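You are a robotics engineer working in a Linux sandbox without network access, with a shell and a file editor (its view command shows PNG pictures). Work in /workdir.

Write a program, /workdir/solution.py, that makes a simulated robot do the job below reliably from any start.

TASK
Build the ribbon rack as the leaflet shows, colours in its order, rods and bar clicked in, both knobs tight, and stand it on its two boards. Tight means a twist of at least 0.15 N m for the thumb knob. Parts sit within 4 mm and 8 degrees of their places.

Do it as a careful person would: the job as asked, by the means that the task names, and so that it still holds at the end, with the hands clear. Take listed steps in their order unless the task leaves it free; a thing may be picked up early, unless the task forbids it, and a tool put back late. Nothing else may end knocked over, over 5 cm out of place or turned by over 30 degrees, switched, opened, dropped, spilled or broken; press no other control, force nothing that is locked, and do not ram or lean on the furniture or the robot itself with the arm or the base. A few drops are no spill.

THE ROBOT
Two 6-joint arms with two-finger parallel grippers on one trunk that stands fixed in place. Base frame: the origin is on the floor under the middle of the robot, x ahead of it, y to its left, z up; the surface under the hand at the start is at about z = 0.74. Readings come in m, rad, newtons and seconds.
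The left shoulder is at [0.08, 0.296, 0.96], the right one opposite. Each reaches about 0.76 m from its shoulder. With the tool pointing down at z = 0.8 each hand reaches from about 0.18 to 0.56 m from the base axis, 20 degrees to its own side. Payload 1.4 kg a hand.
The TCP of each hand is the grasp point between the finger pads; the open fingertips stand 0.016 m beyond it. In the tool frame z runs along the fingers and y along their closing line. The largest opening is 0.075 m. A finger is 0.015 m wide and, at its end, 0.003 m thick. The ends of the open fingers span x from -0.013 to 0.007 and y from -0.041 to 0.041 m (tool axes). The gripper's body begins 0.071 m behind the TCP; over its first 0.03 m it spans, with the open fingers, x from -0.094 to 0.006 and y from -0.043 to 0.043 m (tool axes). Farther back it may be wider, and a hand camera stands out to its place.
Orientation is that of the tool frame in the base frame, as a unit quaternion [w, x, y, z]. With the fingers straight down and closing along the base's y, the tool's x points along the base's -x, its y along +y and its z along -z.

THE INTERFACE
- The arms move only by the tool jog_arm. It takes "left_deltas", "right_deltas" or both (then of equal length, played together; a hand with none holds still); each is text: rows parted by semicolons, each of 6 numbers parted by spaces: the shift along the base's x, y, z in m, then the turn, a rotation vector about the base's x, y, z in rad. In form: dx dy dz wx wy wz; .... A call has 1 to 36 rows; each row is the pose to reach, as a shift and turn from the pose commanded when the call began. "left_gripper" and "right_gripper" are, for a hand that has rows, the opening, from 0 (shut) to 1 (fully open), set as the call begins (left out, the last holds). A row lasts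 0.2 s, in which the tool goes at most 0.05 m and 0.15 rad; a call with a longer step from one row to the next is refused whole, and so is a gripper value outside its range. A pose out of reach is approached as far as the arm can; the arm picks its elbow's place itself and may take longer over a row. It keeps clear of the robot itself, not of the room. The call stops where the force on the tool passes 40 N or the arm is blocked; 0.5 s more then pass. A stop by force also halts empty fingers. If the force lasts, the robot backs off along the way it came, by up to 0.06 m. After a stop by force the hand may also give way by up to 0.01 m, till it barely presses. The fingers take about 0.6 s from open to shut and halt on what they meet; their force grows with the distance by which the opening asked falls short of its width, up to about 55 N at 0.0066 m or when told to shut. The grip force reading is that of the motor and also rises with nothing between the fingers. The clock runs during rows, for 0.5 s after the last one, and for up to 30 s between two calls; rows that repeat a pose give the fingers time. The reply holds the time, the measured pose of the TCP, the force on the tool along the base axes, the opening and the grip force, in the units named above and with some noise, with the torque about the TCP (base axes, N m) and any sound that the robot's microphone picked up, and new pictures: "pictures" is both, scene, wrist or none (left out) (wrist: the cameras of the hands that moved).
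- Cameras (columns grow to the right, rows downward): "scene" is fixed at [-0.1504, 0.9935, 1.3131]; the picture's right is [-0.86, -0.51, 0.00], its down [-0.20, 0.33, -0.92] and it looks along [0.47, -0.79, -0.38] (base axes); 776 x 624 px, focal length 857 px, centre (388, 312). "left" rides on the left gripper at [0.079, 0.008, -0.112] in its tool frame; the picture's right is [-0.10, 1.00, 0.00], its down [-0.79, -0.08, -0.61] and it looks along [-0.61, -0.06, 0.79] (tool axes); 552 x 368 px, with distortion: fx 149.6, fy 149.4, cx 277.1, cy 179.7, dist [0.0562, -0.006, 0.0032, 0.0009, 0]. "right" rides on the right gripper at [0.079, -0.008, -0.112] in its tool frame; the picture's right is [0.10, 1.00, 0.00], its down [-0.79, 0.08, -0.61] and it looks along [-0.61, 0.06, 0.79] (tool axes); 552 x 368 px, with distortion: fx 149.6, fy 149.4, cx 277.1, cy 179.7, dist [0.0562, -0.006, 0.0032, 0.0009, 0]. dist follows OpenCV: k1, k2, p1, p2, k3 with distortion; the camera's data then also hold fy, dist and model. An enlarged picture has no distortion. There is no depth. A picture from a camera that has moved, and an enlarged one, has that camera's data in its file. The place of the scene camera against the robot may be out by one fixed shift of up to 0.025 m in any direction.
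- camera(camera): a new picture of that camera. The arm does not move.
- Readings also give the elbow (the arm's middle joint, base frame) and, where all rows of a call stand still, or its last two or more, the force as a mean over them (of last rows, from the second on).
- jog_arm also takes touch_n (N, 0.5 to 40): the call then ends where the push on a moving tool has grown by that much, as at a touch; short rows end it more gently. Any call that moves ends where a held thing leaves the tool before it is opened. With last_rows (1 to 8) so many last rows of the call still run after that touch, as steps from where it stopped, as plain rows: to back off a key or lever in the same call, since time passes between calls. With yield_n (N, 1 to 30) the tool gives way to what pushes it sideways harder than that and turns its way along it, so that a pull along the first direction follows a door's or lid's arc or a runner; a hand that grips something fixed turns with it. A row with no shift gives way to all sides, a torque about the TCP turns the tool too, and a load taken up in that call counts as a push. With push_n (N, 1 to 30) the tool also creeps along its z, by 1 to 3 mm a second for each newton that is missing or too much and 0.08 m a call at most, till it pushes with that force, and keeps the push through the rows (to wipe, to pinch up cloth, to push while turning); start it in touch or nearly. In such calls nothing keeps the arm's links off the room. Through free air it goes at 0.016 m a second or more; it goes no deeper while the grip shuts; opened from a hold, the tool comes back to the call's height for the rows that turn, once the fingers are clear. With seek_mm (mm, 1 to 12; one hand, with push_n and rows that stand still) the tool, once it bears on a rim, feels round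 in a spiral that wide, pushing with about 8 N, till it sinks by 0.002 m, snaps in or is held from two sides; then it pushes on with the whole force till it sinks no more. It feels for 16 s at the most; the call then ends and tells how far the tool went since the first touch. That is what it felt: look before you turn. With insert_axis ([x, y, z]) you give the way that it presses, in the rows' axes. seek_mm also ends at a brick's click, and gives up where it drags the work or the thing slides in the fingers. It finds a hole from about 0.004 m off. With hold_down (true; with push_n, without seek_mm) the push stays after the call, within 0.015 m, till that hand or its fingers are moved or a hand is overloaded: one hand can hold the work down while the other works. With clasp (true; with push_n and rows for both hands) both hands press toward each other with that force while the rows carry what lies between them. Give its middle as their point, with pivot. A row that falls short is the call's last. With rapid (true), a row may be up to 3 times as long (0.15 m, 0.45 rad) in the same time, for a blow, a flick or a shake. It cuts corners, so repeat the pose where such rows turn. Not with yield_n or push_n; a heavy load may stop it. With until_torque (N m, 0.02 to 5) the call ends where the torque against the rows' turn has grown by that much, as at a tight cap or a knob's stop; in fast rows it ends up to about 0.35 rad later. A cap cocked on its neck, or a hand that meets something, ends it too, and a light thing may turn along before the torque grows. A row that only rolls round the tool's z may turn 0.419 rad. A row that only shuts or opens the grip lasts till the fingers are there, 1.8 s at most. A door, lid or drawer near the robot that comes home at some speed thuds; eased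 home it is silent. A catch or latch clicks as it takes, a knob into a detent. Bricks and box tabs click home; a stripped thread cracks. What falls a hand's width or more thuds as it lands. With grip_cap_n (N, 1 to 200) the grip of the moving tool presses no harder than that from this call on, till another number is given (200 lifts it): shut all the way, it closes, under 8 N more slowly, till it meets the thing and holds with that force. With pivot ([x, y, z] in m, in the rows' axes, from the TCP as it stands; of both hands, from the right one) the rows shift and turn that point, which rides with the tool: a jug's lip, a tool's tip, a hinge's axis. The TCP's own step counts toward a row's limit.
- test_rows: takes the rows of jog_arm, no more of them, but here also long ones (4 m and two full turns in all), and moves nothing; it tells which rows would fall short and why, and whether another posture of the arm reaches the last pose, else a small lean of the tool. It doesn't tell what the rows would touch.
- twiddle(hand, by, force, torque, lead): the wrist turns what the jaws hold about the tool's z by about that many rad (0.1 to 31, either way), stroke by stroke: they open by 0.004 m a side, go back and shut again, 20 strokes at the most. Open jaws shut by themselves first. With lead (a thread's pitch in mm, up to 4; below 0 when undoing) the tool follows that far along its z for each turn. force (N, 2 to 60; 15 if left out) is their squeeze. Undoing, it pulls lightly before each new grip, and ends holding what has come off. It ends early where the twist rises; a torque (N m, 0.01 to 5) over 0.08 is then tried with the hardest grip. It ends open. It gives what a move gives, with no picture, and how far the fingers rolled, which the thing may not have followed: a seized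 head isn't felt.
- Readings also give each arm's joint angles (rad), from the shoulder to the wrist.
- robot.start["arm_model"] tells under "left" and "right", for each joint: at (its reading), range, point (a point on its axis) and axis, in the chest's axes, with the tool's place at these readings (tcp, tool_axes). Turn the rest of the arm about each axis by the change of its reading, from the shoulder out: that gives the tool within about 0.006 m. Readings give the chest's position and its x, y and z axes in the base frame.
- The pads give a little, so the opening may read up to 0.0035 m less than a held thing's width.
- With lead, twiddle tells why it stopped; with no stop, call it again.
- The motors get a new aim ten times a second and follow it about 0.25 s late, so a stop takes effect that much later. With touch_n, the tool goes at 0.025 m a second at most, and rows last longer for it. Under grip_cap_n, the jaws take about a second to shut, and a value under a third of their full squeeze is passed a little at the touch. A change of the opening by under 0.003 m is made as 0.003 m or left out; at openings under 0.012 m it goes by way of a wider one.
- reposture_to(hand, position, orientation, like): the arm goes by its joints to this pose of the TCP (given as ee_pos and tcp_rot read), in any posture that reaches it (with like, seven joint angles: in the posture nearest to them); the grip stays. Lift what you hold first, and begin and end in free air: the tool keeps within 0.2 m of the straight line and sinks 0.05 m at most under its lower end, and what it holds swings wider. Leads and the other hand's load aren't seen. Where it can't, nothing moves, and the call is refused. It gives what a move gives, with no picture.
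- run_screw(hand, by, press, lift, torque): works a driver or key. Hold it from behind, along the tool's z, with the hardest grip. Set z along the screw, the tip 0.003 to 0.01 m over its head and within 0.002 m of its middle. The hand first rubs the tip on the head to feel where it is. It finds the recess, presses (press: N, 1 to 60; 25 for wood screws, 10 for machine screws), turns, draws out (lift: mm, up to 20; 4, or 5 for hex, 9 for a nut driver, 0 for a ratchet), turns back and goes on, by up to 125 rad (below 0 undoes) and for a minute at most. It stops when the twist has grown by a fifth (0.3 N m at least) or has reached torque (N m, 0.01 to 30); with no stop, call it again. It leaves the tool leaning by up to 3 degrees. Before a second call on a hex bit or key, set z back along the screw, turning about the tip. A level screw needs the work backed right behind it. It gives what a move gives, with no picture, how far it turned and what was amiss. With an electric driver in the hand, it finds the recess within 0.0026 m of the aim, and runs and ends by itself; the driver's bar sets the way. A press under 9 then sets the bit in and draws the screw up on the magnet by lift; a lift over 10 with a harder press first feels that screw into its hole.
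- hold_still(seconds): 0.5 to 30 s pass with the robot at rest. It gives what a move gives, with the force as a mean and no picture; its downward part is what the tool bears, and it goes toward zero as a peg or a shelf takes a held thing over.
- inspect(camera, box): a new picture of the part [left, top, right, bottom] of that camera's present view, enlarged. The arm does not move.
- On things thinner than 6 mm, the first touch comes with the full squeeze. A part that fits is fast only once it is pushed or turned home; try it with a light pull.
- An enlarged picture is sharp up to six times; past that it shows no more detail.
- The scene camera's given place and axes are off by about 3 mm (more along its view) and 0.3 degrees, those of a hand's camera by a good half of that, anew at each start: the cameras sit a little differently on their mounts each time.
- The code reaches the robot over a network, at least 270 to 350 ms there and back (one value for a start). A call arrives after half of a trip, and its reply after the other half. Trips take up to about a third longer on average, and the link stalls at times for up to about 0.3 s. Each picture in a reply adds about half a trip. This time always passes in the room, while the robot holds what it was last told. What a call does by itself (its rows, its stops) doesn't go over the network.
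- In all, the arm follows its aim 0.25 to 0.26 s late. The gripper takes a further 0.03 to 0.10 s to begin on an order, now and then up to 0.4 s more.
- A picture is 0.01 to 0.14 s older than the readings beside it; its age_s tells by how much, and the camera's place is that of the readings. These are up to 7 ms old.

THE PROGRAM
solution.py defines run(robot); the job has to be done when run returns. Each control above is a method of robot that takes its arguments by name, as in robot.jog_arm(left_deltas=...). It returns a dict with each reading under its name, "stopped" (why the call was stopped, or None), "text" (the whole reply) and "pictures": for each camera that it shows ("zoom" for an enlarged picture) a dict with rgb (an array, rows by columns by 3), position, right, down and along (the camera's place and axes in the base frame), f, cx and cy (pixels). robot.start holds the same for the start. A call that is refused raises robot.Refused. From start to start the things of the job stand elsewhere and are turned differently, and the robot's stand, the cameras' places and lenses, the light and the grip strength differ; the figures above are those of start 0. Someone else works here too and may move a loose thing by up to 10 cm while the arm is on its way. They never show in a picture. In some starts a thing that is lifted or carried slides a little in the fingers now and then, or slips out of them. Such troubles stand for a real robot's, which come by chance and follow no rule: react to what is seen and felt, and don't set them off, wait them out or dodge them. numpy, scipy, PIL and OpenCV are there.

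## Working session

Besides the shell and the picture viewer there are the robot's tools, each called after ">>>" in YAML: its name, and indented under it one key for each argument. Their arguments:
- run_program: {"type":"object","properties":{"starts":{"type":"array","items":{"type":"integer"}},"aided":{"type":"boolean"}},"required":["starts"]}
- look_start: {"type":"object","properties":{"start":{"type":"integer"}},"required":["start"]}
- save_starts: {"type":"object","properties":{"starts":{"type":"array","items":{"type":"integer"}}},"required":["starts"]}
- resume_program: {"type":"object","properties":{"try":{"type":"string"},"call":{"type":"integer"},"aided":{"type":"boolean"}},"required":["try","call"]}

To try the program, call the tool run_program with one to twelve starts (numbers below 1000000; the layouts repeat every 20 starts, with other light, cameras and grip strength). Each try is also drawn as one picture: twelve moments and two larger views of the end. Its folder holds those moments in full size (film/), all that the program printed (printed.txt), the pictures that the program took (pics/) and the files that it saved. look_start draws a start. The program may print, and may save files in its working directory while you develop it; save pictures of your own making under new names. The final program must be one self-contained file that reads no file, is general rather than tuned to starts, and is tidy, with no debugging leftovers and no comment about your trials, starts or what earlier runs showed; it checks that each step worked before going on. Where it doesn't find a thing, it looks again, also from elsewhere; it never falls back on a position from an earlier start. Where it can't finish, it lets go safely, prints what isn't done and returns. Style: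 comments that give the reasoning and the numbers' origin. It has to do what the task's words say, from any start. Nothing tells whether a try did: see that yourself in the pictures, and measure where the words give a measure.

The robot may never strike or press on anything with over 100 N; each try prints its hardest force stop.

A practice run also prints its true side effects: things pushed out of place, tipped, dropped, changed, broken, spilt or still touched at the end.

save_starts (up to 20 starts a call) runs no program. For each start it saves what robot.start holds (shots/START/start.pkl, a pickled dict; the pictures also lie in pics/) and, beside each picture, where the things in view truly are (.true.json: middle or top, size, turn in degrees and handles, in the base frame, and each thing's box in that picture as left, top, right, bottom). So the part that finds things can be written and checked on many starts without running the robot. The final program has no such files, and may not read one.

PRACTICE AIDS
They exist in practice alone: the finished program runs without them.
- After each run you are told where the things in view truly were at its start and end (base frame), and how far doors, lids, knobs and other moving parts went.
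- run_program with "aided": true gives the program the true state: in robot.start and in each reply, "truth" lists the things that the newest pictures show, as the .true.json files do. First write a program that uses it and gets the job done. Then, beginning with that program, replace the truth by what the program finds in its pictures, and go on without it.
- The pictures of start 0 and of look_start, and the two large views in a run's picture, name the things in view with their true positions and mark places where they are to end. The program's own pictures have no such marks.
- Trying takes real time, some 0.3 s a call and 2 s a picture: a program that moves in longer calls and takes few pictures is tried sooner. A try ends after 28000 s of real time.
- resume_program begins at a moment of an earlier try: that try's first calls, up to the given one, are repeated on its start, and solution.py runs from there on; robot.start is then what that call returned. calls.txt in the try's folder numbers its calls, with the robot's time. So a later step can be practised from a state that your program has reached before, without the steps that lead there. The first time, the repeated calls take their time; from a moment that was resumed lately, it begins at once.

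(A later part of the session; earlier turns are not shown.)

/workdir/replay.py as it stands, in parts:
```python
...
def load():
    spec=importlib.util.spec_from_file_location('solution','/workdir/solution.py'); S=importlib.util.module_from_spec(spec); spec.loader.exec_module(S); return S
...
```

```bash
cd /workdir && ls runs/013_start14 | head -50; wc runs/013_start14/trace.txt; grep -v '^jog' runs/013_start14/trace.txt | cut -c1-170 | head -30
```

```text
calls.txt
ck042_bar.pkl
ck066_middle.pkl
ck089_far.pkl
ck116_purple.pkl
ck138_red.pkl
ck161_blue.pkl
ck184_orange.pkl
ck207_pink.pkl
ck229_yellow.pkl
ck252_black.pkl
ck271_green.pkl
ck293_lid.pkl
ck314_knobs.pkl
film
film.png
log.pkl
pics
printed.txt
solution.py
trace.txt
v002.jpg
v004.jpg
v006.jpg
v007.jpg
v008.jpg
v009.jpg
v010.jpg
v011.jpg
v012.jpg
v013.jpg
v014.jpg
v016.jpg
v017.jpg
v018.jpg
v019.jpg
v020.jpg
v021.jpg
v022.jpg
v023.jpg
v024.jpg
v026.jpg
v028.jpg
v030.jpg
v036.jpg
v042.jpg
v044.jpg
v046.jpg
v048.jpg
v052.jpg
  478  9106 42872 runs/013_start14/trace.txt
[1]   ~ jog_ l 5r [-14.9 -20.7  -2.8] 11.5°  -> [299.6 220.5 989.8] F [-1.  0.  0.] w 75.0 t2  
[2]     match fingertips q 1.00 n 62 s 2.3 mm [-3.7  0.6  4.4] deg [ 0.1 -0.2 -0. ] f 661
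[2]       took fingertips [299.5 220.3 989.7] yaw -179.9 tilt 168.1
[3]   ~ jog_ r 11r [ 14.5 210.2  32.5] 12.2°  -> [ 297.7 -221.1  989.2] F [ 0.  0. -1.] w 75.0 t5  
[4]     match fingertips q 1.00 n 56 s 1.6 mm [-0.2 -0.  -0.2] deg [-0.1 -0.3  0.1] f 662
[4]       took fingertips [ 297.7 -221.1  989.1] yaw -179.9 tilt 168.2
[6]     match teal board q 0.99 n 383 s 1.2 mm [-1.7  0.4  3.9] deg [-0.1 -2.8  1.6] f 520
[6]     match teal board q 0.31 n 366 s 1.0 mm [-1.9  1.   4.7] deg [-0.2 -2.5  1.3] f 520
[6]       took teal board [334.5   0.7 740. ] yaw -67.9 tilt 0.0
[7]     match red roll q 0.95 n 178 s 1.0 mm [-0.6  0.5 -1.2] deg [-0.2 -0.  -0.9] f 910
[7]       took red roll [305.2 165.2 743.8] yaw 36.0 tilt 0.0
[8]     match orange roll q 0.94 n 125 s 0.2 mm [ 0.4 -2.   0.1] deg [ 0.  -0.1 -3.1] f 899
[8]       took orange roll [471.8 245.2 744. ] yaw 81.1 tilt 0.0
[9]     match yellow roll q 0.96 n 208 s 0.7 mm [-0.1 -0.9 -0.7] deg [-0.  -0.1 -0.1] f 758
[9]       took yellow roll [224.7 252.2 743.8] yaw 174.6 tilt 0.0
[10]     match green roll q 0.95 n 156 s 0.3 mm [-6.8  1.7 -0. ] deg [-0.  -0.   5.2] f 904
[10]       took green roll [387.2 163.5 744. ] yaw 125.6 tilt 0.0
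[11]     match purple roll q 0.93 n 199 s 0.2 mm [-4.3 -1.4 -0. ] deg [ 0. -0. -0.] f 906
[11]       took purple roll [307.4 250.  744. ] yaw 131.9 tilt 0.0
[12]     match blue roll q 0.94 n 211 s 0.3 mm [-0.5  1.7 -0.1] deg [-0.  0. -0.] f 777
[12]       took blue roll [222.9 167.9 743.9] yaw 175.5 tilt 0.0
[13]     match pink roll q 0.95 n 157 s 0.2 mm [-2.6 -0.4  0.1] deg [ 0.  -0.   0.1] f 904
[13]       took pink roll [389.7 247.7 744. ] yaw 46.9 tilt 0.0
[14]     match black roll q 0.98 n 122 s 0.2 mm [-3.3  0.9 -0. ] deg [ 0.  -0.  -0.8] f 899
[14]       took black roll [470.  161.2 744. ] yaw 77.4 tilt 0.0
[16]     match teal board q 0.92 n 339 s 1.2 mm [ 5.2 -2.2 -8.4] deg [-1.5  1.   2.4] f 525
[16]       took teal board [344.3   7.7 740.3] yaw -65.8 tilt 0.1
[17]     match closing board q 0.99 n 203 s 0.2 mm [-1.1 -0.8 -0.2] deg [0.  0.  0.3] f 417
[17]     match closing board q 0.27 n 190 s 0.3 mm [-1.6 -0.8  0.3] deg [-0.1 -0.   0.4] f 417
[17]       took closing board [ 310.9 -208.1  744. ] yaw -87.7 tilt 0.0
```

```bash
cd /workdir && sed -n 31,215p runs/013_start14/trace.txt | cut -c1-175
```

```text
[18]     match rod q 0.67 n 79 s 0.4 mm [ 3.2 -1.1 -0.2] deg [ 0.1 -0.3 -3.8] f 845
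[18]       took rod [ 460.3 -294.3  758. ] yaw 71.6 tilt 0.3
[19]     match rod q 0.78 n 135 s 0.3 mm [ 1.3 -0.6  0. ] deg [ 0.2 -0.2  4.2] f 849
[19]       took rod [ 458.2 -239.4  758. ] yaw 91.5 tilt 0.2
[20]     match guide bar q 0.30 n 109 s 1.0 mm [-4.4 17.7 -0.4] deg [ 0.3 -0.7 11. ] f 900
[21]     match guide bar q 0.85 n 131 s 1.1 mm [ 2.1  0.3 -0.3] deg [ 0.1 -0.9 -9.8] f 903
[21]       took guide bar [ 457.7 -184.4  757.9] yaw 81.7 tilt 1.1
[22]     match knob q 0.68 n 119 s 3.3 mm [ 2.  -4.2 -3.7] deg [-0.7 -0.3 32.3] f 941
[22]       took knob [ 291.8 -417.7  739.9] yaw 68.6 tilt 0.4
[23]     match knob q 0.15 n 88 s 0.4 mm [ 4.8 11.1  0.5] deg [-0.   0.   2.4] f 931
[24]     match knob q 0.87 n 31 s 0.9 mm [ 4.9 -0.7 -1.5] deg [ 0.1 -0.1 13.1] f 914
[24]       took knob [ 512.3 -338.4  742.6] yaw 64.4 tilt 0.1
[25]   ~ jog_ r 13r [ 43.6 227.8 -66.2] 24.8° {'right_gripper': 1.0} -> [342.8   7.5 925.2] F [ 1. -1. -0.] w 75.0 t22  
[26]     match teal board q 0.89 n 220 s 1.7 mm [2.5 1.9 5.4] deg [0.3 0.1 0.1] f 394
[26]       took teal board [344.4  10.1 740.5] yaw -66.1 tilt 0.2
[27]   ~ jog_ r 17r [   1.6    1.2 -118.6] 0.4°  -> [344.3   8.9 804.9] F [ 0. -1.  0.] w 75.0 t27  
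[28]     match teal board q 0.88 n 310 s 1.0 mm [ 1.3 -0.4 -0.2] deg [-0.1  0.1 -0.1] f 318
[28]       took teal board [344.7  10.1 740.5] yaw -66.1 tilt 0.2
[29]   ~ jog_ r 15r [  2.1  -0.4 -45.1] 0.2°  -> [346.2   8.5 759.6] F [ 1. -0.  0.] w 75.0 t31  
[30]     match teal board q 0.83 n 338 s 0.3 mm [0.1 0.1 0.1] deg [-0.1  0.   0. ] f 287
[30]       took teal board [344.8  10.2 740.5] yaw -66.1 tilt 0.2
[31]   ~ jog_ r 14r [0.1 0.2 0.3] 0.2°  -> [347.    8.1 760.5] F [-1. -0.  0.] w 75.0 t35  
[32]   ~ jog_ r 14r [-0.7  0.6 -0.6] 0.3°  -> [345.5   9.6 759. ] F [-0.  1.  1.] w 75.0 t39  
[33]   ~ jog_ r 14r [ 0.8 -0.9  0.9] 0.2°  -> [347.1   9.1 761. ] F [-0.  0. -0.] w 75.0 t43  
[34]   ~ jog_ r 1r [0. 0. 0.] 0.0° {'right_gripper': 0.0} -> [347.3   9.1 761. ] F [ 0. -0. -0.] w 57.3 t44  
[35]   ~ jog_ r 17r [ 0.3 -0.1 30. ] 0.2°  -> [347.    7.4 787.7] F [ 1.  0. -0.] w 57.3 t49  
[36]     match teal board q 0.82 n 317 s 0.3 mm [0.3 0.2 0. ] deg [-0.   0.  -0.2] f 285
[36]       took teal board [344.9   8.8 767.2] yaw -66.5 tilt 0.4
[37]   ~ jog_ r 17r [  4.8 -39.2  -7.6] 23.5°  -> [350.6 -31.4 779.2] F [-0.  0. -2.] w 57.3 t54  
[38]   ~ jog_ r 19r [  1.   -0.4 -20.1] 0.2°  -> [351.9 -31.9 761. ] F [-1. -0.  1.] w 57.3 t58  
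[39]   ~ jog_ r 4r [ 0.3 -0.1  1.9] 0.3°  -> [351.9 -32.1 761.2] F [ 1.  2. -1.] w 57.3 t60  
[40]   ~ jog_ r 1r [0. 0. 0.] 0.0° {'right_gripper': 1.0} -> [352.  -32.3 761.2] F [1. 1. 0.] w 75.0 t61  
[41]   ~ jog_ r 6r [ 0.2 -0.7 70.2] 0.0°  -> [352.4 -31.9 832. ] F [ 0. -1. -0.] w 75.0 t63  
[42]     match teal board q 0.86 n 233 s 0.8 mm [-0.5  0.8  0.1] deg [ 0.1  0.2 -0. ] f 331
[42]       took teal board [350.4 -30.3 740. ] yaw -89.8 tilt 0.0
[42] ===== bar t 63 cpu 3
[43]   ~ jog_ r 13r [  70.4 -151.7   96.3] 11.1° {'right_gripper': 0.4} -> [ 424.7 -184.8  929.9] F [ 1. -0.  0.] w 30.0 t67  
[44]     match guide bar q 0.87 n 175 s 3.6 mm [-1.1 -2.6  1. ] deg [-0.2  0.9 -5.3] f 763
[44]       took guide bar [ 457.8 -183.3  757.8] yaw 77.5 tilt 0.6
[45]   ~ jog_ r 17r [  0.1  -1.8 -94. ] 0.4°  -> [ 425.1 -185.   838.2] F [1. 0. 1.] w 30.0 t72  
[46]     match guide bar q 0.64 n 181 s 2.6 mm [-2.3 -1.1  1.6] deg [-0.1  0.1  5.2] f 553
[46]       took guide bar [ 456.5 -183.3  758. ] yaw 82.6 tilt 0.7
[47]   ~ jog_ r 15r [ 30.   -1.4 -13.9] 0.6°  -> [ 454.1 -186.9  822.7] F [1. 1. 0.] w 30.0 t77  
[48]     match guide bar q 0.67 n 184 s 2.9 mm [ 2.6 -0.6 -0.5] deg [ 0.  -0.3  0.6] f 475
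[48]       took guide bar [ 456.6 -184.1  757.9] yaw 83.2 tilt 0.7
[49]   ~ jog_ r 14r [3.5 0.2 0.5] 0.6°  -> [ 457.5 -187.2  823.5] F [ 1. -0. -0.] w 30.0 t81  
[50]   ~ jog_ r 1r [0. 0. 0.] 0.0° {'right_gripper': 0.0} -> [ 457.5 -187.   823.5] F [0. 0. 1.] w 9.6 t82  
[51]   ~ jog_ r 17r [ 0.   0.2 30. ] 0.0°  -> [ 457.  -186.4  852.3] F [ 1.  1. -0.] w 9.6 t86  
[52]     match guide bar q 0.92 n 125 s 2.8 mm [-0.5 -0.2 -1.4] deg [-0.5  1.8  0.3] f 475
[52]       took guide bar [ 455.8 -184.3  785.8] yaw 83.6 tilt 1.3
[53]   ~ jog_ r 23r [-173.1  156.2    0.7] 30.0°  -> [284.3 -31.2 853.3] F [-1. -0.  0.] w 9.6 t92  
[54]     match teal board q 0.91 n 310 s 1.6 mm [0.5 1.6 1.3] deg [0.3 0.1 0. ] f 346
[54]       took teal board [349.9 -30.2 740. ] yaw -90.1 tilt 0.0
[54]     match guide bar q 0.94 n 88 s 0.7 mm [-0.1  0.  -0. ] deg [ 0.1 -0.   0.9] f 346
[54]       took guide bar [282.  -30.2 785. ] yaw 114.2 tilt 0.4
[55]   ~ jog_ r 14r [ -0.5   2.7 -14.9] 0.5°  -> [284.1 -28.5 839.1] F [ 0.  0. -0.] w 9.6 t97  
[56]   ~ jog_ r 14r [-0.4 -0.1 -0.9] 0.1°  -> [282.9 -29.2 837.9] F [-0.  0. -1.] w 9.6 t101  
[57]   ~ jog_ r 14r [0.8 0.6 0.3] 0.2°  -> [283.9 -27.6 838.2] F [-0. -1. -0.] w 9.6 t104  
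[58]     match teal board q 0.84 n 309 s 0.6 mm [0.2 0.1 0.2] deg [0.1 0.  0. ] f 361
[58]       took teal board [349.9 -30.2 740. ] yaw -90.1 tilt 0.0
[58]     match guide bar q 0.86 n 94 s 0.5 mm [-0.   0.   0.1] deg [ 0.  -0.   0.5] f 361
[58]       took guide bar [282.1 -26.2 769.9] yaw 115.0 tilt 0.2
[59]   ~ jog_ r 14r [ 0.1 -1.1  0.1] 0.3°  -> [283.8 -29.  838.7] F [-0.  0. -1.] w 9.6 t108  
[60]   ~ jog_ r 17r [  0.    0.4 -17.5] 0.3°  -> [284.9 -28.3 822.3] F [-0. -0.  0.] w 9.6 t113  
[60] depth [-0.43  1.28  0.22]
[61]   ~ jog_ r 13r [-18.4 -23.1 -21. ] 6.9°  -> [284.2 -29.1 821.4] F [0. 0. 9.] w 9.6 t116  
[61] depth [ 0.47  0.35 -0.67]
[62]   ~ jog_ r 9r [-12.3 -14.8 -11.8] 4.2°  -> [283.6 -29.5 819.9] F [ 0.  0. 14.] T [-0.09  0.18  0.  ] w 9.6 t119  heard: snap
[62] depth [ 1.08 -0.46 -2.18]
[63]   ~ jog_ r 18r [30.4 37.  31.5] 10.7°  -> [285.2 -28.3 821.3] F [ 0.  1. -0.] w 9.6 t123  
[63] depth [-0.42  1.47 -0.75]
[64]   ~ jog_ r 1r [0. 0. 0.] 0.0° {'right_gripper': 0.4} -> [285.1 -28.1 820.9] F [ 1. -1.  0.] w 29.4 t125  
[65]   ~ jog_ r 8r [ 2.1  1.  71.2] 0.5°  -> [286.9 -27.1 889.2] F [ 0.  0. -0.] w 29.4 t127  
[66]     match teal board q 0.88 n 357 s 0.3 mm [-0.1  0.5  0.1] deg [ 0.  -0.   0.2] f 460
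[66]       took teal board [349.8 -30.  740. ] yaw -90.0 tilt 0.0
[66]     match guide bar q 0.92 n 122 s 1.0 mm [-0.1  0.  -0.1] deg [0.  0.3 0. ] f 460
[66]       took guide bar [281.8 -27.  754. ] yaw -90.0 tilt 0.3
[66] ===== middle t 127 cpu 4
[67]   ~ jog_ r 14r [ 135.6 -212.8   37. ] 30.0° {'right_gripper': 0.4} -> [ 422.2 -240.4  929.4] F [ 1. -0.  0.] w 29.4 t131  
[68]     match rod q 0.69 n 176 s 1.6 mm [ 1.6  0.1 -0.9] deg [ 0.1 -0.2 10.9] f 683
[68]       took rod [ 456.1 -241.   757.8] yaw 102.0 tilt 0.3
[69]   ~ jog_ r 17r [  0.9  -0.3 -96.3] 0.1°  -> [ 423.3 -241.   832.2] F [0. 1. 0.] w 29.4 t136  
[70]     match rod q 0.74 n 179 s 0.6 mm [ 0.5 -0.3  0.3] deg [-0.   0.  -0.6] f 483
[70]       took rod [ 456.  -241.4  757.8] yaw 101.3 tilt 0.3
[71]   ~ jog_ r 15r [34.  -0.7 -9.7] 0.3°  -> [ 457.9 -241.6  822.1] F [ 0. -0. -1.] w 29.4 t141  
[72]     match rod q 0.66 n 180 s 1.4 mm [ 0.3 -0.6  0.3] deg [-0.1 -0.  -7.8] f 410
[72]       took rod [ 456.3 -241.2  757.8] yaw 93.6 tilt 0.3
[73]   ~ jog_ r 14r [-0.6 -0.6  0.6] 0.1°  -> [ 456.1 -241.7  823.1] F [0. 0. 0.] w 29.4 t145  
[74]   ~ jog_ r 14r [ 1.2 -0.5 -0.4] 0.3°  -> [ 457.4 -242.7  822. ] F [ 0. -1. -1.] w 29.4 t149  
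[75]   ~ jog_ r 14r [-0.1  0.6  0.7] 0.3°  -> [ 457.6 -242.7  822.8] F [-0. -1. -1.] w 29.4 t152  
[76]   ~ jog_ r 1r [0. 0. 0.] 0.0° {'right_gripper': 0.0} -> [ 457.7 -242.2  823.2] F [ 0. -0.  1.] w 10.5 t154  
[77]   ~ jog_ r 17r [ 0.2  0.6 30.5] 0.1°  -> [ 456.7 -241.6  851.9] F [ 0. -1. -1.] w 10.5 t158  
[78]     match rod q 0.87 n 120 s 1.0 mm [ 0.6 -0.3 -0.2] deg [-0.5  0.7  1.6] f 416
[78]       took rod [ 455.2 -240.9  786.2] yaw 95.2 tilt 1.1
[79]   ~ jog_ r 24r [-121.1  212.4    0.8] 30.1°  -> [336.6 -29.1 854.4] F [ 0. -0. -1.] w 10.5 t164  
[80]     match teal board q 0.84 n 222 s 0.8 mm [ 0.3 -0.1  0.6] deg [0.  0.  0.1] f 237
[80]       took teal board [350.1 -31.  740.1] yaw -90.1 tilt 0.0
[80]     match rod q 0.88 n 69 s 2.0 mm [0.2 0.2 0.2] deg [-0.2  0.2 -1.3] f 237
[80]       took rod [335.4 -28.2 787.3] yaw 123.9 tilt 0.4
[81]   ~ jog_ r 14r [ -1.3  -0.1 -17.3] 0.4°  -> [335.2 -29.5 837.2] F [ 0.  0. -1.] w 10.5 t169  
[82]     match teal board q 0.76 n 263 s 0.9 mm [ 0.3 -0.6  0.1] deg [0.  0.1 0. ] f 247
[82]       took teal board [350.2 -31.1 740.1] yaw -90.1 tilt 0.0
[82]     match rod q 0.80 n 71 s 1.3 mm [ 0.1  0.1 -0.1] deg [-0.1  0.2 -3.8] f 247
[82]       took rod [334.2 -27.8 770.1] yaw 120.1 tilt 0.1
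[83]   ~ jog_ r 14r [ 0.  -0.5  0. ] 0.2°  -> [334.9 -30.  837.5] F [ 1. -1.  0.] w 10.5 t173  
[84]   ~ jog_ r 17r [  0.2   0.1 -17.4] 0.0°  -> [336.  -29.2 830.4] F [-2. -2.  6.] w 10.5 t177  
[84] depth [-1.2   1.35  9.33]
[85]   ~ jog_ r 12r [-21.6 -21.5 -15.7] 6.9°  -> [331.  -33.7 819.1] F [1. 1. 5.] w 10.5 t180  heard: snap
[85] depth [ 4.65 -5.02 -1.95]
[86]   ~ jog_ r 11r [17.5 17.7 14.6] 5.8°  -> [331.8 -33.5 819.7] F [0. 0. 0.] w 10.5 t184  
[86] depth [ 4.34 -4.23 -1.35]
[87]   ~ jog_ r 1r [0. 0. 0.] 0.0° {'right_gripper': 0.4} -> [331.7 -33.5 819.6] F [-0. -1.  1.] w 29.4 t185  
[88]   ~ jog_ r 8r [ 1.2 -0.2 70.7] 0.2°  -> [332.1 -34.2 887.2] F [-0.  0. -0.] w 29.4 t187  
[89]     match teal board q 0.79 n 252 s 2.8 mm [-4.4 -4.6  0.3] deg [-0.1  0.2  0.7] f 326
[89]       took teal board [346.7 -34.8 740.1] yaw -89.3 tilt 0.0
[89]     match rod q 0.89 n 97 s 0.8 mm [-0.   0.1 -0.2] deg [ 0.2 -0.1 -0. ] f 326
[89]       took rod [330.6 -32.  754.1] yaw -89.3 tilt 0.1
[89] ===== far t 187 cpu 5
[90]   ~ jog_ r 15r [  90.1 -263.4   38.4] 30.5° {'right_gripper': 0.4} -> [ 423.  -297.4  928.3] F [-1.  1. -0.] w 29.4 t192  
[91]     match rod q 0.80 n 171 s 1.3 mm [ 1.  -0.2 -0.6] deg [ 0.2 -0.  -5. ] f 683
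[91]       took rod [ 458.  -295.4  757.8] yaw 66.5 tilt 0.1
[92]   ~ jog_ r 17r [  1.    0.  -96.3] 0.3°  -> [ 424.3 -297.   832.5] F [ 0.  1. -2.] w 29.4 t197  
[93]     match rod q 0.72 n 181 s 1.2 mm [ 0.7  0.1 -0.1] deg [ 0.   0.1 -4.3] f 483
[93]       took rod [ 458.3 -294.9  757.7] yaw 62.3 tilt 0.2
[94]   ~ jog_ r 15r [ 34.6   0.  -10.4] 0.2°  -> [ 458.3 -296.9  821.8] F [ 0. -0. -0.] w 29.4 t201  
[95]     match rod q 0.62 n 180 s 1.1 mm [-0.2 -0.7  0.4] deg [ 0.  -0.  -1.5] f 413
[95]       took rod [ 458.7 -294.9  757.7] yaw 60.8 tilt 0.2
[96]   ~ jog_ r 14r [ 0.1 -0.8  0.7] 0.4°  -> [ 458.6 -297.8  821.8] F [ 1. -1. -0.] w 29.4 t205  
[97]   ~ jog_ r 14r [-0.2  0.2  0.6] 0.2°  -> [ 458.1 -297.4  822.3] F [1. 0. 0.] w 29.4 t209  
[98]   ~ jog_ r 1r [0. 0. 0.] 0.0° {'right_gripper': 0.0} -> [ 458.9 -297.6  823. ] F [-0.  0. -0.] w 10.5 t210  
[99]   ~ jog_ r 17r [ 0.9 -0.2 30.8] 0.2°  -> [ 458.4 -297.3  852.5] F [ 0.  1. -1.] w 10.5 t215  
[100]     match rod q 0.90 n 119 s 0.9 mm [ 0.6  0.  -0.4] deg [-0.2  0.5  1. ] f 416
[100]       took rod [ 458.7 -294.6  787.1] yaw 61.9 tilt 0.7
[101]   ~ jog_ r 25r [-60.2 264.7   0.3] 29.9°  -> [398.6 -33.1 853. ] F [-0. -0. -0.] w 10.5 t221  
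[102]     match teal board q 0.91 n 172 s 1.0 mm [-1.2 -0.3  0.4] deg [-0.   0.1  0.1] f 234
[102]       took teal board [346.3 -34.1 740.1] yaw -89.1 tilt 0.0
[102]     match rod q 0.98 n 67 s 0.9 mm [0.1 0.1 0.1] deg [0.  0.  1.1] f 234
[102]       took rod [398.  -30.8 786.2] yaw 92.9 tilt 0.2
[103]   ~ jog_ r 14r [ -1.7   0.7 -16.1] 0.2°  -> [397.2 -33.4 836.5] F [0. 0. 2.] w 10.5 t226  
[104]   ~ jog_ r 14r [-0.1  1.   0.4] 0.3°  -> [396.2 -32.5 837.9] F [ 0. -0.  1.] w 10.5 t229  
[105]   ~ jog_ r 14r [ 0.9  0.1 -1.1] 0.3°  -> [397.5 -31.4 837.1] F [-1. -1. -0.] w 10.5 t233  
[106]     match teal board q 0.88 n 194 s 0.7 mm [-0.4 -0.5  0.2] deg [0.  0.1 0. ] f 235
[106]       took teal board [346.2 -34.2 740.1] yaw -89.1 tilt 0.0
[106]     match rod q 0.93 n 67 s 1.0 mm [0.1 0.1 0. ] deg [ 0.   0.1 -0.1] f 235
[106]       took rod [397.2 -28.9 770.2] yaw 92.7 tilt 0.2
[107]   ~ jog_ r 14r [-0.8 -1.6 -0.1] 0.2°  -> [397.4 -32.9 836.9] F [ 0. -0. -1.] w 10.5 t237  
[108]   ~ jog_ r 14r [-0.7 -0.   0.1] 0.3°  -> [396.2 -33.7 836.4] F [ 0. -0. -0.] w 10.5 t241  
[109]   ~ jog_ r 14r [0.6 0.8 0.5] 0.1°  -> [397.2 -32.3 838. ] F [0. 0. 1.] w 10.5 t245  
[110]   ~ jog_ r 18r [ -0.5  -0.4 -18.1] 0.1°  -> [396.8 -32.3 830.3] F [-1. -1.  6.] T [-0.08  0.16  0.01] w 10.5 t249  
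[110] depth [-0.75  0.33  9.45]
[111]   ~ jog_ r 13r [-24.9 -19.6 -20. ] 7.4°  -> [391.7 -36.3 819. ] F [-0.  0.  6.] T [ 0.08 -0.13 -0.03] w 10.5 t252  heard: snap
[111] depth [ 4.47 -6.33 -1.83]
[112]   ~ jog_ r 11r [19.9 16.1 19.2] 6.1°  -> [392.4 -36.  820. ] F [0. 0. 1.] w 10.5 t256  
[112] depth [ 3.98 -5.28 -0.82]
[113]   ~ jog_ r 1r [0. 0. 0.] 0.0° {'right_gripper': 0.4} -> [391.9 -36.4 819.2] F [ 1.  0. -0.] w 29.7 t257  
[114]   ~ jog_ r 8r [ 0.6 -0.6 70.4] 0.4°  -> [391.3 -38.5 886.2] F [ 0.  0. -0.] w 29.7 t259  
[115]     match teal board q 0.84 n 201 s 2.6 mm [-4.9 -3.   0.1] deg [-0.   0.2 -1.5] f 312
[115]       took teal board [342.5 -36.7 740.1] yaw -90.6 tilt 0.0
[115]     match rod q 0.79 n 95 s 0.8 mm [-0.1  0.1 -0.1] deg [ 0.1 -0.2 -0. ] f 312
[115]       took rod [392.3 -34.2 754.1] yaw -90.6 tilt 0.1
[116]   ~ jog_ r 14r [ -92.9 -245.8   79.2] 31.6° {'right_gripper': 1.0} -> [ 300.4 -282.6  967.5] F [1. 0. 0.] w 75.0 t264  
[116] ===== purple t 264 cpu 6
[117]   ~ jog_ l 7r [ 11.9  28.  -58.8] 9.2° {'left_gripper': 0.907} -> [312.8 246.2 931.3] F [-0.  0.  0.] w 68.1 t266  
[118]     match purple roll q 0.92 n 233 s 1.6 mm [-0.4  2.4  1.8] deg [ 0.3 -0.1 -2.6] f 907
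[118]       took purple roll [309.8 255.3 744. ] yaw 132.2 tilt 0.0
[119]   ~ jog_ l 18r [   0.4    2.2 -124.3] 0.4°  -> [312.4 250.7 806.9] F [ 0. -0. -1.] w 68.1 t271  
[120]     match purple roll q 0.94 n 259 s 0.8 mm [-1.4 -0.6 -0. ] deg [ 0.1 -0.  -0. ] f 901
[120]       took purple roll [309.3 255.2 744. ] yaw 132.2 tilt 0.0
[121]   ~ jog_ l 15r [ -1.5  -1.3 -40.5] 0.1°  -> [309.9 248.4 766. ] F [-0.  1.  1.] w 68.1 t275  
[122]     match purple roll q 0.92 n 259 s 1.6 mm [ 0.  -1.4 -0.3] deg [ 0.1 -0.1 -8.9] f 899
[122]       took purple roll [310.6 254.9 744. ] yaw 123.1 tilt 0.0
[123]   ~ jog_ l 14r [ 1.1 -0.3  0.1] 0.3°  -> [312.  248.7 767. ] F [-1. -1. -0.] w 68.1 t280  
[124]   ~ jog_ l 14r [-1.  -0.6 -0.9] 0.2°  -> [310.9 248.1 765.9] F [ 1. -0.  1.] w 68.1 t283  
[125]   ~ jog_ l 1r [0. 0. 0.] 0.0° {'left_gripper': 0.0} -> [310.8 248.2 765.9] F [0. 0. 0.] w 50.7 t285  
[126]   ~ jog_ l 19r [-0.   0.1 40. ] 0.1°  -> [309.4 247.9 804.9] F [-1. -0. -0.] w 50.7 t290  
[127]     match purple roll q 0.95 n 260 s 0.5 mm [-0.5 -0.   0. ] deg [-0. -0. -2.] f 902
[127]       took purple roll [308.7 254.3 782.8] yaw 121.2 tilt 0.4
[128]   ~ jog_ l 28r [  75.4 -295.6  104.6] 19.8°  -> [385.7 -46.1 909.1] F [-0. -1. -0.] w 50.7 t297  
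[129]     match teal board q 1.00 n 77 s 1.9 mm [-1.5 -5.7  2.6] deg [-0.7 -0.2  0.3] f 271
[129]       took teal board [341.4 -37.3 740.1] yaw -90.2 tilt 0.0
[129]     match purple roll q 0.83 n 122 s 1.3 mm [ 0.1 -0.   0.1] deg [-0.  -0.1 -0.1] f 271
[129]       took purple roll [394.3 -29.5 882.8] yaw 101.4 tilt 0.8
[129]     match rod q 0.59 n 56 s 1.1 mm [ 0.2  0.2 -0.1] deg [-0.1  0.2 -0. ] f 271
[130]   ~ jog_ l 14r [-3.2 -5.  -8.8] 0.8°  -> [382.7 -51.7 899.8] F [ 0.  1. -0.] w 50.7 t301  
[131]   ~ jog_ l 14r [-0.3  0.8  0.5] 0.2°  -> [381.7 -50.8 899. ] F [-0. -0. -1.] w 50.7 t305  
```

View /workdir/runs/013_start14/film.png

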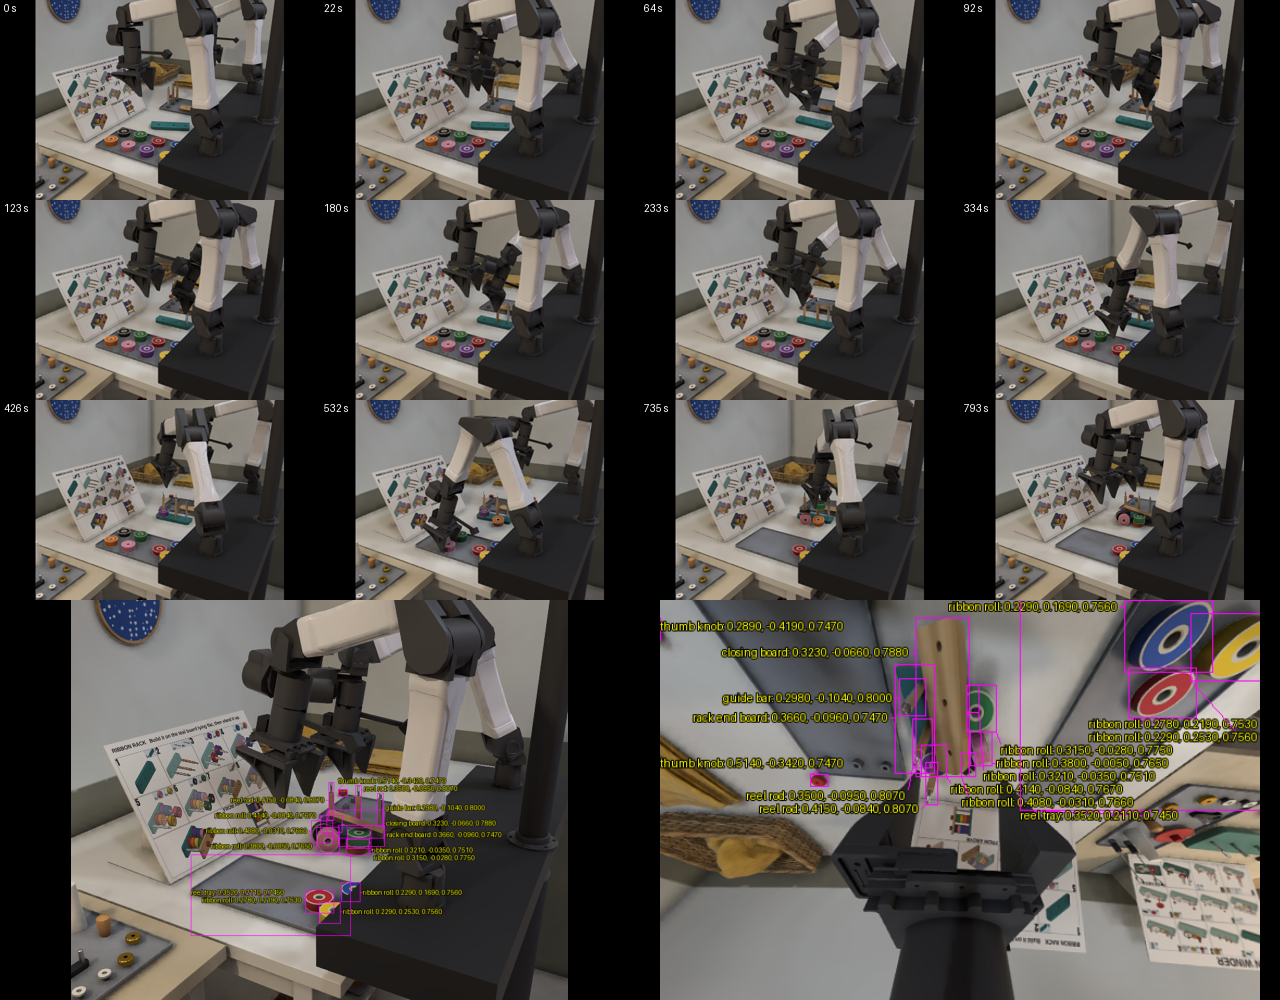

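```bash
cd /workdir && sed -n 216,300p runs/013_start14/trace.txt | cut -c1-200
```

```text
[132]   ~ jog_ l 14r [ 0.7 -0.1  1.3] 0.2°  -> [383.6 -51.6 901.8] F [-0.  0. -1.] w 50.7 t309  
[133]   ~ jog_ l 36r [  0.2   0.9 -70. ] 0.4°  -> [382.  -51.2 832.5] F [-0. -1. -0.] w 50.7 t317  
[134]   ~ jog_ l 12r [-1.1 -1.1 -9.6] 0.4°  -> [382.1 -51.1 823.6] F [-0.  1. -0.] w 50.7 t320  
[134] roll at [-0.32 -0.58 43.4 ]
[135]   ~ jog_ l 4r [-0.6  0.7  1.4] 0.2°  -> [382.1 -51.1 823.9] F [-1. -0. -1.] w 50.7 t322  
[136]   ~ jog_ l 1r [0. 0. 0.] 0.0° {'left_gripper': 0.853} -> [381.7 -50.6 823.9] F [ 0. -0.  0.] w 63.9 t323  
[137]   ~ jog_ l 7r [-0.6  1.6 92.9] 0.2°  -> [381.  -48.  913.2] F [ 0. -1. -1.] w 63.9 t325  
[138]     match teal board q 0.63 n 86 s 0.8 mm [-0.7 -0.5 -0.1] deg [-0.   0.1  0.7] f 402
[138]       took teal board [341.2 -37.5 740.1] yaw -89.6 tilt 0.0
[138]     match purple roll q 0.93 n 99 s 0.9 mm [ 0.6  0.2 -0.9] deg [-0.1  0.2 -0. ] f 402
[138]       took purple roll [391.3 -33.9 753.9] yaw -89.6 tilt 0.0
[138] ===== red t 325 cpu 6
[139]   ~ jog_ l 12r [-73.2 209.5  16.2] 20.0° {'left_gripper': 0.907} -> [309.9 158.5 934.2] F [ 1. -1.  0.] w 67.8 t329  
[140]     match red roll q 0.93 n 222 s 0.9 mm [ 0.9 -0.1  0.2] deg [-0.   0.1 -1.2] f 909
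[140]       took red roll [309.8 171.3 744. ] yaw 35.9 tilt 0.1
[141]   ~ jog_ l 18r [   0.6   -0.6 -126. ] 0.1°  -> [307.9 159.7 807.3] F [-1. -0.  0.] w 67.8 t334  
[142]     match red roll q 0.00 n 245 s 0.0 mm [0. 0. 0.] deg [0. 0. 0.] f 902
[143]   ~ jog_ l 15r [  0.3  -0.4 -41. ] 0.2°  -> [309.9 158.7 766.9] F [-1.  0.  1.] w 67.8 t339  
[144]     match red roll q 0.00 n 246 s 0.0 mm [0. 0. 0.] deg [0. 0. 0.] f 902
[145]   ~ jog_ l 14r [-1.7  0.6 -0.6] 0.1°  -> [307.  159.5 766.2] F [ 1. -0.  0.] w 67.8 t343  
[146]   ~ jog_ l 14r [ 1.2 -0.2  0.1] 0.2°  -> [308.6 159.  766.7] F [ 1.  1. -0.] w 67.8 t347  
[147]   ~ jog_ l 14r [-0.4  0.2 -0.4] 0.1°  -> [308.4 159.  766.3] F [-1.  0. -0.] w 67.8 t350  
[148]   ~ jog_ l 1r [0. 0. 0.] 0.0° {'left_gripper': 0.0} -> [308.4 159.  766.3] F [ 0. -1. -1.] w 0.0 t352  
[149]   ~ jog_ l 19r [ 0.2  0.2 40.2] 0.0°  -> [307.4 159.8 806.1] F [0. 0. 0.] w 0.0 t356  
[150]     match red roll q 0.00 n 174 s 0.0 mm [0. 0. 0.] deg [0. 0. 0.] f 902
[151]   ~ jog_ l 25r [   8.3 -210.4  105.4] 20.1°  -> [316.9 -50.3 910.9] F [0. 0. 0.] w 0.0 t363  
[152]     match teal board q 0.75 n 113 s 1.3 mm [-1.  -1.4  0.6] deg [-0.2  0.2 -0.1] f 295
[152]       took teal board [340.6 -37.7 740.1] yaw -89.6 tilt 0.0
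[152]     match red roll q 0.00 n 83 s 0.0 mm [0. 0. 0.] deg [0. 0. 0.] f 295
[152]     match rod q 0.68 n 68 s 0.4 mm [-0.   0.   0.3] deg [-0. -0. -0.] f 295
[152]       took rod [324.5 -34.8 754.1] yaw -89.6 tilt 0.1
[153]   ~ jog_ l 14r [ -1.6  -0.8 -10.5] 0.5°  -> [314.6 -51.4 900.9] F [ 0. -1. -0.] w 0.0 t367  
[154]   ~ jog_ l 14r [ 0.7  0.4 -0.6] 0.2°  -> [315.9 -51.  901.2] F [ 0. -0. -0.] w 0.0 t371  
[155]   ~ jog_ l 14r [-0.6  0.  -0.9] 0.2°  -> [315.4 -50.8 899.5] F [ 0.  0. -0.] w 0.0 t375  
[156]   ~ jog_ l 36r [  0.4  -0.2 -70. ] 0.7°  -> [333.1 -76.7 893.7] F [-4.  4. 21.] w 0.0 t383  
[157]   ~ jog_ l 11r [-0.8 -1.1 -7.4] 0.4°  -> [340.3 -88.3 893.9] F [-4.  4. 21.] w 0.0 t386  
[157] roll at [ 40.81  28.37 111.33]
[158]   ~ jog_ l 25r [ 25.3 -36.2  71.7] 13.0°  -> [341.7 -89.1 899. ] F [-0.  1.  1.] w 0.0 t392  
[159]   ~ jog_ l 1r [0. 0. 0.] 0.0° {'left_gripper': 0.853} -> [341.1 -90.3 897.4] F [-0.  2.  0.] w 64.2 t393  
[160]   ~ jog_ l 4r [ 0.9 -1.6 26.1] 0.5°  -> [341.  -90.5 916.1] F [ 0. -1. -1.] w 64.2 t395  
[161]     match teal board q 0.05 n 127 s 0.4 mm [ 0.   0.2 -0. ] deg [ 0.  -0.  -0.4] f 430
[161]     match red roll q 0.00 n 155 s 0.0 mm [0. 0. 0.] deg [0. 0. 0.] f 430
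[161] ===== blue t 395 cpu 7
[162]   ~ jog_ l 14r [-116.1  249.    13.2] 24.7° {'left_gripper': 0.907} -> [226.1 157.5 932.8] F [-0. -1.  1.] w 68.4 t399  
[163]     match blue roll q 0.92 n 234 s 1.1 mm [ 0.7 -1.2  0.5] deg [-0.   0.  -1.5] f 907
[163]       took blue roll [227.1 170.7 743.9] yaw 175.6 tilt 0.1
[164]   ~ jog_ l 18r [  -0.2   -2.5 -126.2] 0.1°  -> [224.6 156.7 807.3] F [ 0. -0. -0.] w 68.4 t404  
[165]     match blue roll q 0.00 n 258 s 0.0 mm [0. 0. 0.] deg [0. 0. 0.] f 902
[166]   ~ jog_ l 15r [ -0.5   0.  -40.8] 0.2°  -> [225.2 155.2 793.7] F [-0.  1.  0.] w 68.4 t406  left hand out of reach, approached as far as the arm can: row 1 (row 1: the arm would meet the robot'
[167]     match blue roll q 0.00 n 258 s 0.5 mm [-0.2  0.7 -0.1] deg [0. 0. 0.] f 903
[168]   ~ jog_ l 14r [ -1.1   1.5 -27.2] 0.3°  -> [225.2 155.5 793.6] F [-1.  1.  1.] w 68.4 t408  left hand out of reach, approached as far as the arm can: row 1 (row 1: the arm would meet the robot'
[169]   ~ jog_ l 14r [ -1.1   1.2 -27.1] 0.3°  -> [225.2 155.6 793.6] F [-0. -0. -0.] w 68.4 t409  left hand out of reach, approached as far as the arm can: row 1 (row 1: the arm would meet the robot'
[170]   ~ jog_ l 14r [ -1.1   1.1 -27.1] 0.3°  -> [225.2 155.6 793.5] F [0. 0. 1.] w 68.4 t410  left hand out of reach, approached as far as the arm can: row 1 (row 1: the arm would meet the robot's b
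[171]   ~ jog_ l 1r [0. 0. 0.] 0.0° {'left_gripper': 0.0} -> [224.4 156.2 792. ] F [ 0. -1.  0.] w 0.0 t411  
[172]   ~ jog_ l 18r [-0.5  1.  38.8] 0.3°  -> [223.4 157.5 830.9] F [ 0. -1. -0.] w 0.0 t416  
[173]     match blue roll q 0.03 n 211 s 4.0 mm [4.  2.7 2.2] deg [-0.8  1.5  1.5] f 903
[174]   ~ jog_ l 25r [ 158.9 -208.   106.3] 19.8°  -> [383.4 -49.9 936.1] F [0. 1. 0.] w 0.0 t422  
[175]     match teal board q 0.04 n 70 s 0.9 mm [ 0.1  0.6 -0.1] deg [ 0.  -0.  -0.8] f 298
[175]     match blue roll q 0.00 n 99 s 0.0 mm [0. 0. 0.] deg [0. 0. 0.] f 298
[175]     match rod q 0.10 n 41 s 0.2 mm [ 0.1  0.3 -0. ] deg [-0.   0.   0.1] f 298
[176]   ~ jog_ l 14r [ -1.1  -0.8 -10.9] 0.3°  -> [381.5 -51.4 927.1] F [-1.  0.  1.] w 0.0 t426  
[177]   ~ jog_ l 14r [ 0.8  0.7 -1.9] 0.2°  -> [381.9 -49.7 923.7] F [-0.  1.  0.] w 0.0 t430  
[178]   ~ jog_ l 14r [ 0.4 -1.   1.5] 0.4°  -> [382.6 -50.8 926.2] F [1. 0. 0.] w 0.0 t434  
[179]   ~ jog_ l 36r [  0.7  -0.  -69.3] 0.2°  -> [383.3 -51.5 857.6] F [-1. -1. -0.] w 0.0 t442  
[180]   ~ jog_ l 12r [-1.2 -1.  -9.8] 0.5°  -> [382.9 -52.3 846.4] F [ 0.  0. -0.] w 0.0 t445  
[180] roll at [ 0.31  1.03 41.24]
[181]   ~ jog_ l 4r [ 0.8 -0.4 -0.8] 0.3°  -> [383.4 -53.1 847.1] F [-0.  1.  0.] w 0.0 t447  
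[182]   ~ jog_ l 1r [0. 0. 0.] 0.0° {'left_gripper': 0.853} -> [383.8 -53.5 848.1] F [-0.  1.  0.] w 64.2 t448  
[183]   ~ jog_ l 6r [ 1.2 -0.1 69.6] 0.3°  -> [383.5 -51.3 914. ] F [ 0.  1. -1.] w 64.2 t450  
[184]     match teal board q 0.08 n 63 s 3.0 mm [ 0.2  0.9 -0.1] deg [ 0.  -0.  -4.3] f 390
[184]     match blue roll q 0.01 n 108 s 3.4 mm [-2.3 -7.4  0.4] deg [ 0.  -0.  -2.3] f 390
[184] ===== orange t 450 cpu 8
[185]   ~ jog_ l 15r [ 92.  299.8  17. ] 20.1° {'left_gripper': 0.907} -> [475.5 247.4 934.9] F [0. 0. 0.] w 68.4 t455  
[186]     match orange roll q 0.92 n 231 s 1.7 mm [-0.9  2.5 -0.4] deg [0.  0.  0.2] f 908
[186]       took orange roll [473.  256.8 744. ] yaw 80.3 tilt 0.0
[187]   ~ jog_ l 18r [  -0.6    1.7 -126.7] 0.1°  -> [475.3 247.9 805.6] F [ 0. -1. -1.] w 68.4 t460  
[188]     match orange roll q 0.92 n 252 s 0.9 mm [-0.3  0.9  0.1] deg [-0.  -0.1  3. ] f 902
[188]       took orange roll [473.2 256.9 744.1] yaw 83.3 tilt 0.0
[189]   ~ jog_ l 15r [  0.2   1.2 -39.5] 0.3°  -> [475.2 250.2 765.9] F [ 1.  1. -1.] w 68.4 t464  
[190]     match orange roll q 0.93 n 252 s 0.8 mm [-0.1  0.2  0.4] deg [-0.  -0.1  5.8] f 898
[190]       took orange roll [473.4 256.9 744.1] yaw 89.1 tilt 0.0
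[191]   ~ jog_ l 14r [ 0.3 -1.1  0.6] 0.2°  -> [474.5 249.8 767. ] F [-0.  0. -1.] w 68.4 t469  
[192]   ~ jog_ l 14r [ 1.1 -0.8 -0.5] 0.4°  -> [476.2 247.8 766.4] F [ 0. -0.  0.] w 68.4 t472  
[193]   ~ jog_ l 14r [-0.6  1.2  0.1] 0.1°  -> [476.1 249.6 766.5] F [ 0. -0.  0.] w 68.4 t476  
[194]   ~ jog_ l 1r [0. 0. 0.] 0.0° {'left_gripper': 0.0} -> [476.1 249.4 766.5] F [ 1. -1.  1.] w 51.0 t478  
```

```bash
cd /workdir && cat > w/geo.py <<'E'
import pickle,json,glob,numpy as np
np.set_printoptions(precision=3,suppress=True,linewidth=200)
s=pickle.load(open('shots/0/start.pkl','rb'))
m=s['arm_model']['left']
for k in m: print(k,np.array(m[k]).tolist())
for n in range(20):
    T={}
    for f in glob.glob(f'shots/{n}/pics/*.true.json'):
        for t in json.load(open(f)) if isinstance(json.load(open(f)),list) else json.load(open(f))['things']:
            T[(t['name'],tuple(np.round(t.get('middle') or t.get('top'),3)))]=t
    if n==0: print(list(T.values())[0], sorted({k[0] for k in T}))
    g=lambda nm:[np.array(k[1]) for k in T if k[0]==nm]
    R=np.array(g('ribbon roll'))
    print(n,'base',g('rack end board')[0][:2],'rolls x %.2f-%.2f y %.2f-%.2f'%(R[:,0].min(),R[:,0].max(),R[:,1].min(),R[:,1].max()),'lid',[a[:2] for a in g('closing board')],'bar',[a[:2] for a in g('guide bar')],'knobs',*g('thumb knob'))
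E
python w/geo.py | sed 's/array//g'; grep -l test_rows runs/*/calls.txt; grep -rh "would meet" runs/013_start14/trace.txt | head -1
```

```text
at [0.17715, 0.24958, 0.0, 1.50901, 1.38213, 1.57411, 0.17837]
range [[-2.58309, 3.01942], [-1.53589, 2.05949], [0.0, 0.0], [0.03491, 3.05433], [-1.53589, 1.53589], [0.03491, 3.10669], [-2.05949, 2.05949]]
point [[0.06, 0.3, -0.0409], [0.0797, 0.2965, 0.0], [0.0797, 0.2965, 0.0], [0.1439, 0.285, 0.2558], [0.3918, 0.2406, 0.269], [0.4308, 0.2336, 0.1951], [0.3919, 0.2407, 0.1597]]
axis [[0.0, 0.0, -1.0], [0.1762, 0.9844, 0.0], [0.0, 0.0, 0.0], [0.1762, 0.9844, 0.0], [0.1762, 0.9844, 0.0], [0.9844, -0.1762, 0.0009], [-0.0014, -0.0031, 1.0]]
slides [False, False, False, False, False, False, False]
tcp [0.3481, 0.241, 0.0287]
tool_axes [[-1.0, -0.0013, -0.0014], [-0.0013, 1.0, 0.0031], [0.0014, 0.0031, -1.0]]
[166]   ~ jog_ l 15r [ -0.5   0.  -40.8] 0.2°  -> [225.2 155.2 793.7] F [-0.  1.  0.] w 68.4 t406  left hand out of reach, approached as far as the arm can: row 1 (row 1: the arm would meet the robot's body; short by 0.006 m and 0.0 rad)Traceback (most recent call last):
  File "/workdir/w/geo.py", line 10, in <module>
    T[(t['name'],tuple(np.round(t.get('middle') or t.get('top'),3)))]=t
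                       ~~~~~~~~^^^^^^^^^^^^^^^^^^^^^^^^^^^^^^^^^^^
    return _wrapfunc(a, 'round', decimals=decimals, out=out)
    return _wrapit(obj, method, *args, **kwds)
    result = getattr(arr, method)(*args, **kwds)
TypeError: unsupported operand type(s) for *: 'NoneType' and 'float'
```

```bash
cd /workdir && python - <<'E'
import json
j=json.load(open('shots/0/pics/000_right.true.json')) if __import__('os').path.exists('shots/0/pics/000_right.true.json') else None
import glob; print(glob.glob('shots/0/*')+glob.glob('shots/0/pics/*'))
print(str(j)[:900])
E
```

```text
['shots/0/start.pkl', 'shots/0/pics', 'shots/0/pics/000_scene.png', 'shots/0/pics/000_left.json', 'shots/0/pics/000_left.png', 'shots/0/pics/000_scene.json', 'shots/0/pics/000_scene.true.json', 'shots/0/pics/000_right.true.json', 'shots/0/pics/000_right.png', 'shots/0/pics/000_left.true.json', 'shots/0/pics/000_right.json']
{'time_s': 0.0, 'things': [{'name': 'rack end board', 'centre': [0.434, 0.014, 0.747], 'size': [0.058, 0.172, 0.014], 'yaw': 135.0, 'tilt': 0, 'foot_top_z': [0.74, 0.754], 'box': [421, 153, 464, 205]}, {'name': 'closing board', 'centre': [0.386, -0.151, 0.751], 'size': [0.058, 0.172, 0.014], 'yaw': -89.0, 'tilt': 0, 'foot_top_z': [0.744, 0.758], 'box': [360, 125, 429, 191]}, {'name': 'ribbon roll', 'centre': [0.354, 0.196, 0.753], 'size': [0.052, 0.052, 0.018], 'yaw': -91.0, 'tilt': 0, 'foot_top_z': [0.744, 0.762], 'box': [538, 152, 569, 177]}, {'name': 'ribbon roll', 'centre': [0.519, 0.277, 0.755], 'size': [0.052, 0.052, 0.022], 'yaw': -91.0, 'tilt': 0, 'foot_top_z': [0.744, 0.766], 'box': [498, 206, 536, 224]}, {'name': 'ribbon roll', 'centre': [0.273, 0.282, 0.756], 'size': [0.052, 0.052, 0.024], 'yaw': -91.0, 'tilt': 0, 'foot_top_z': [0.744, 0.768]}, {'name': 'ribbon roll',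 'centre'
```

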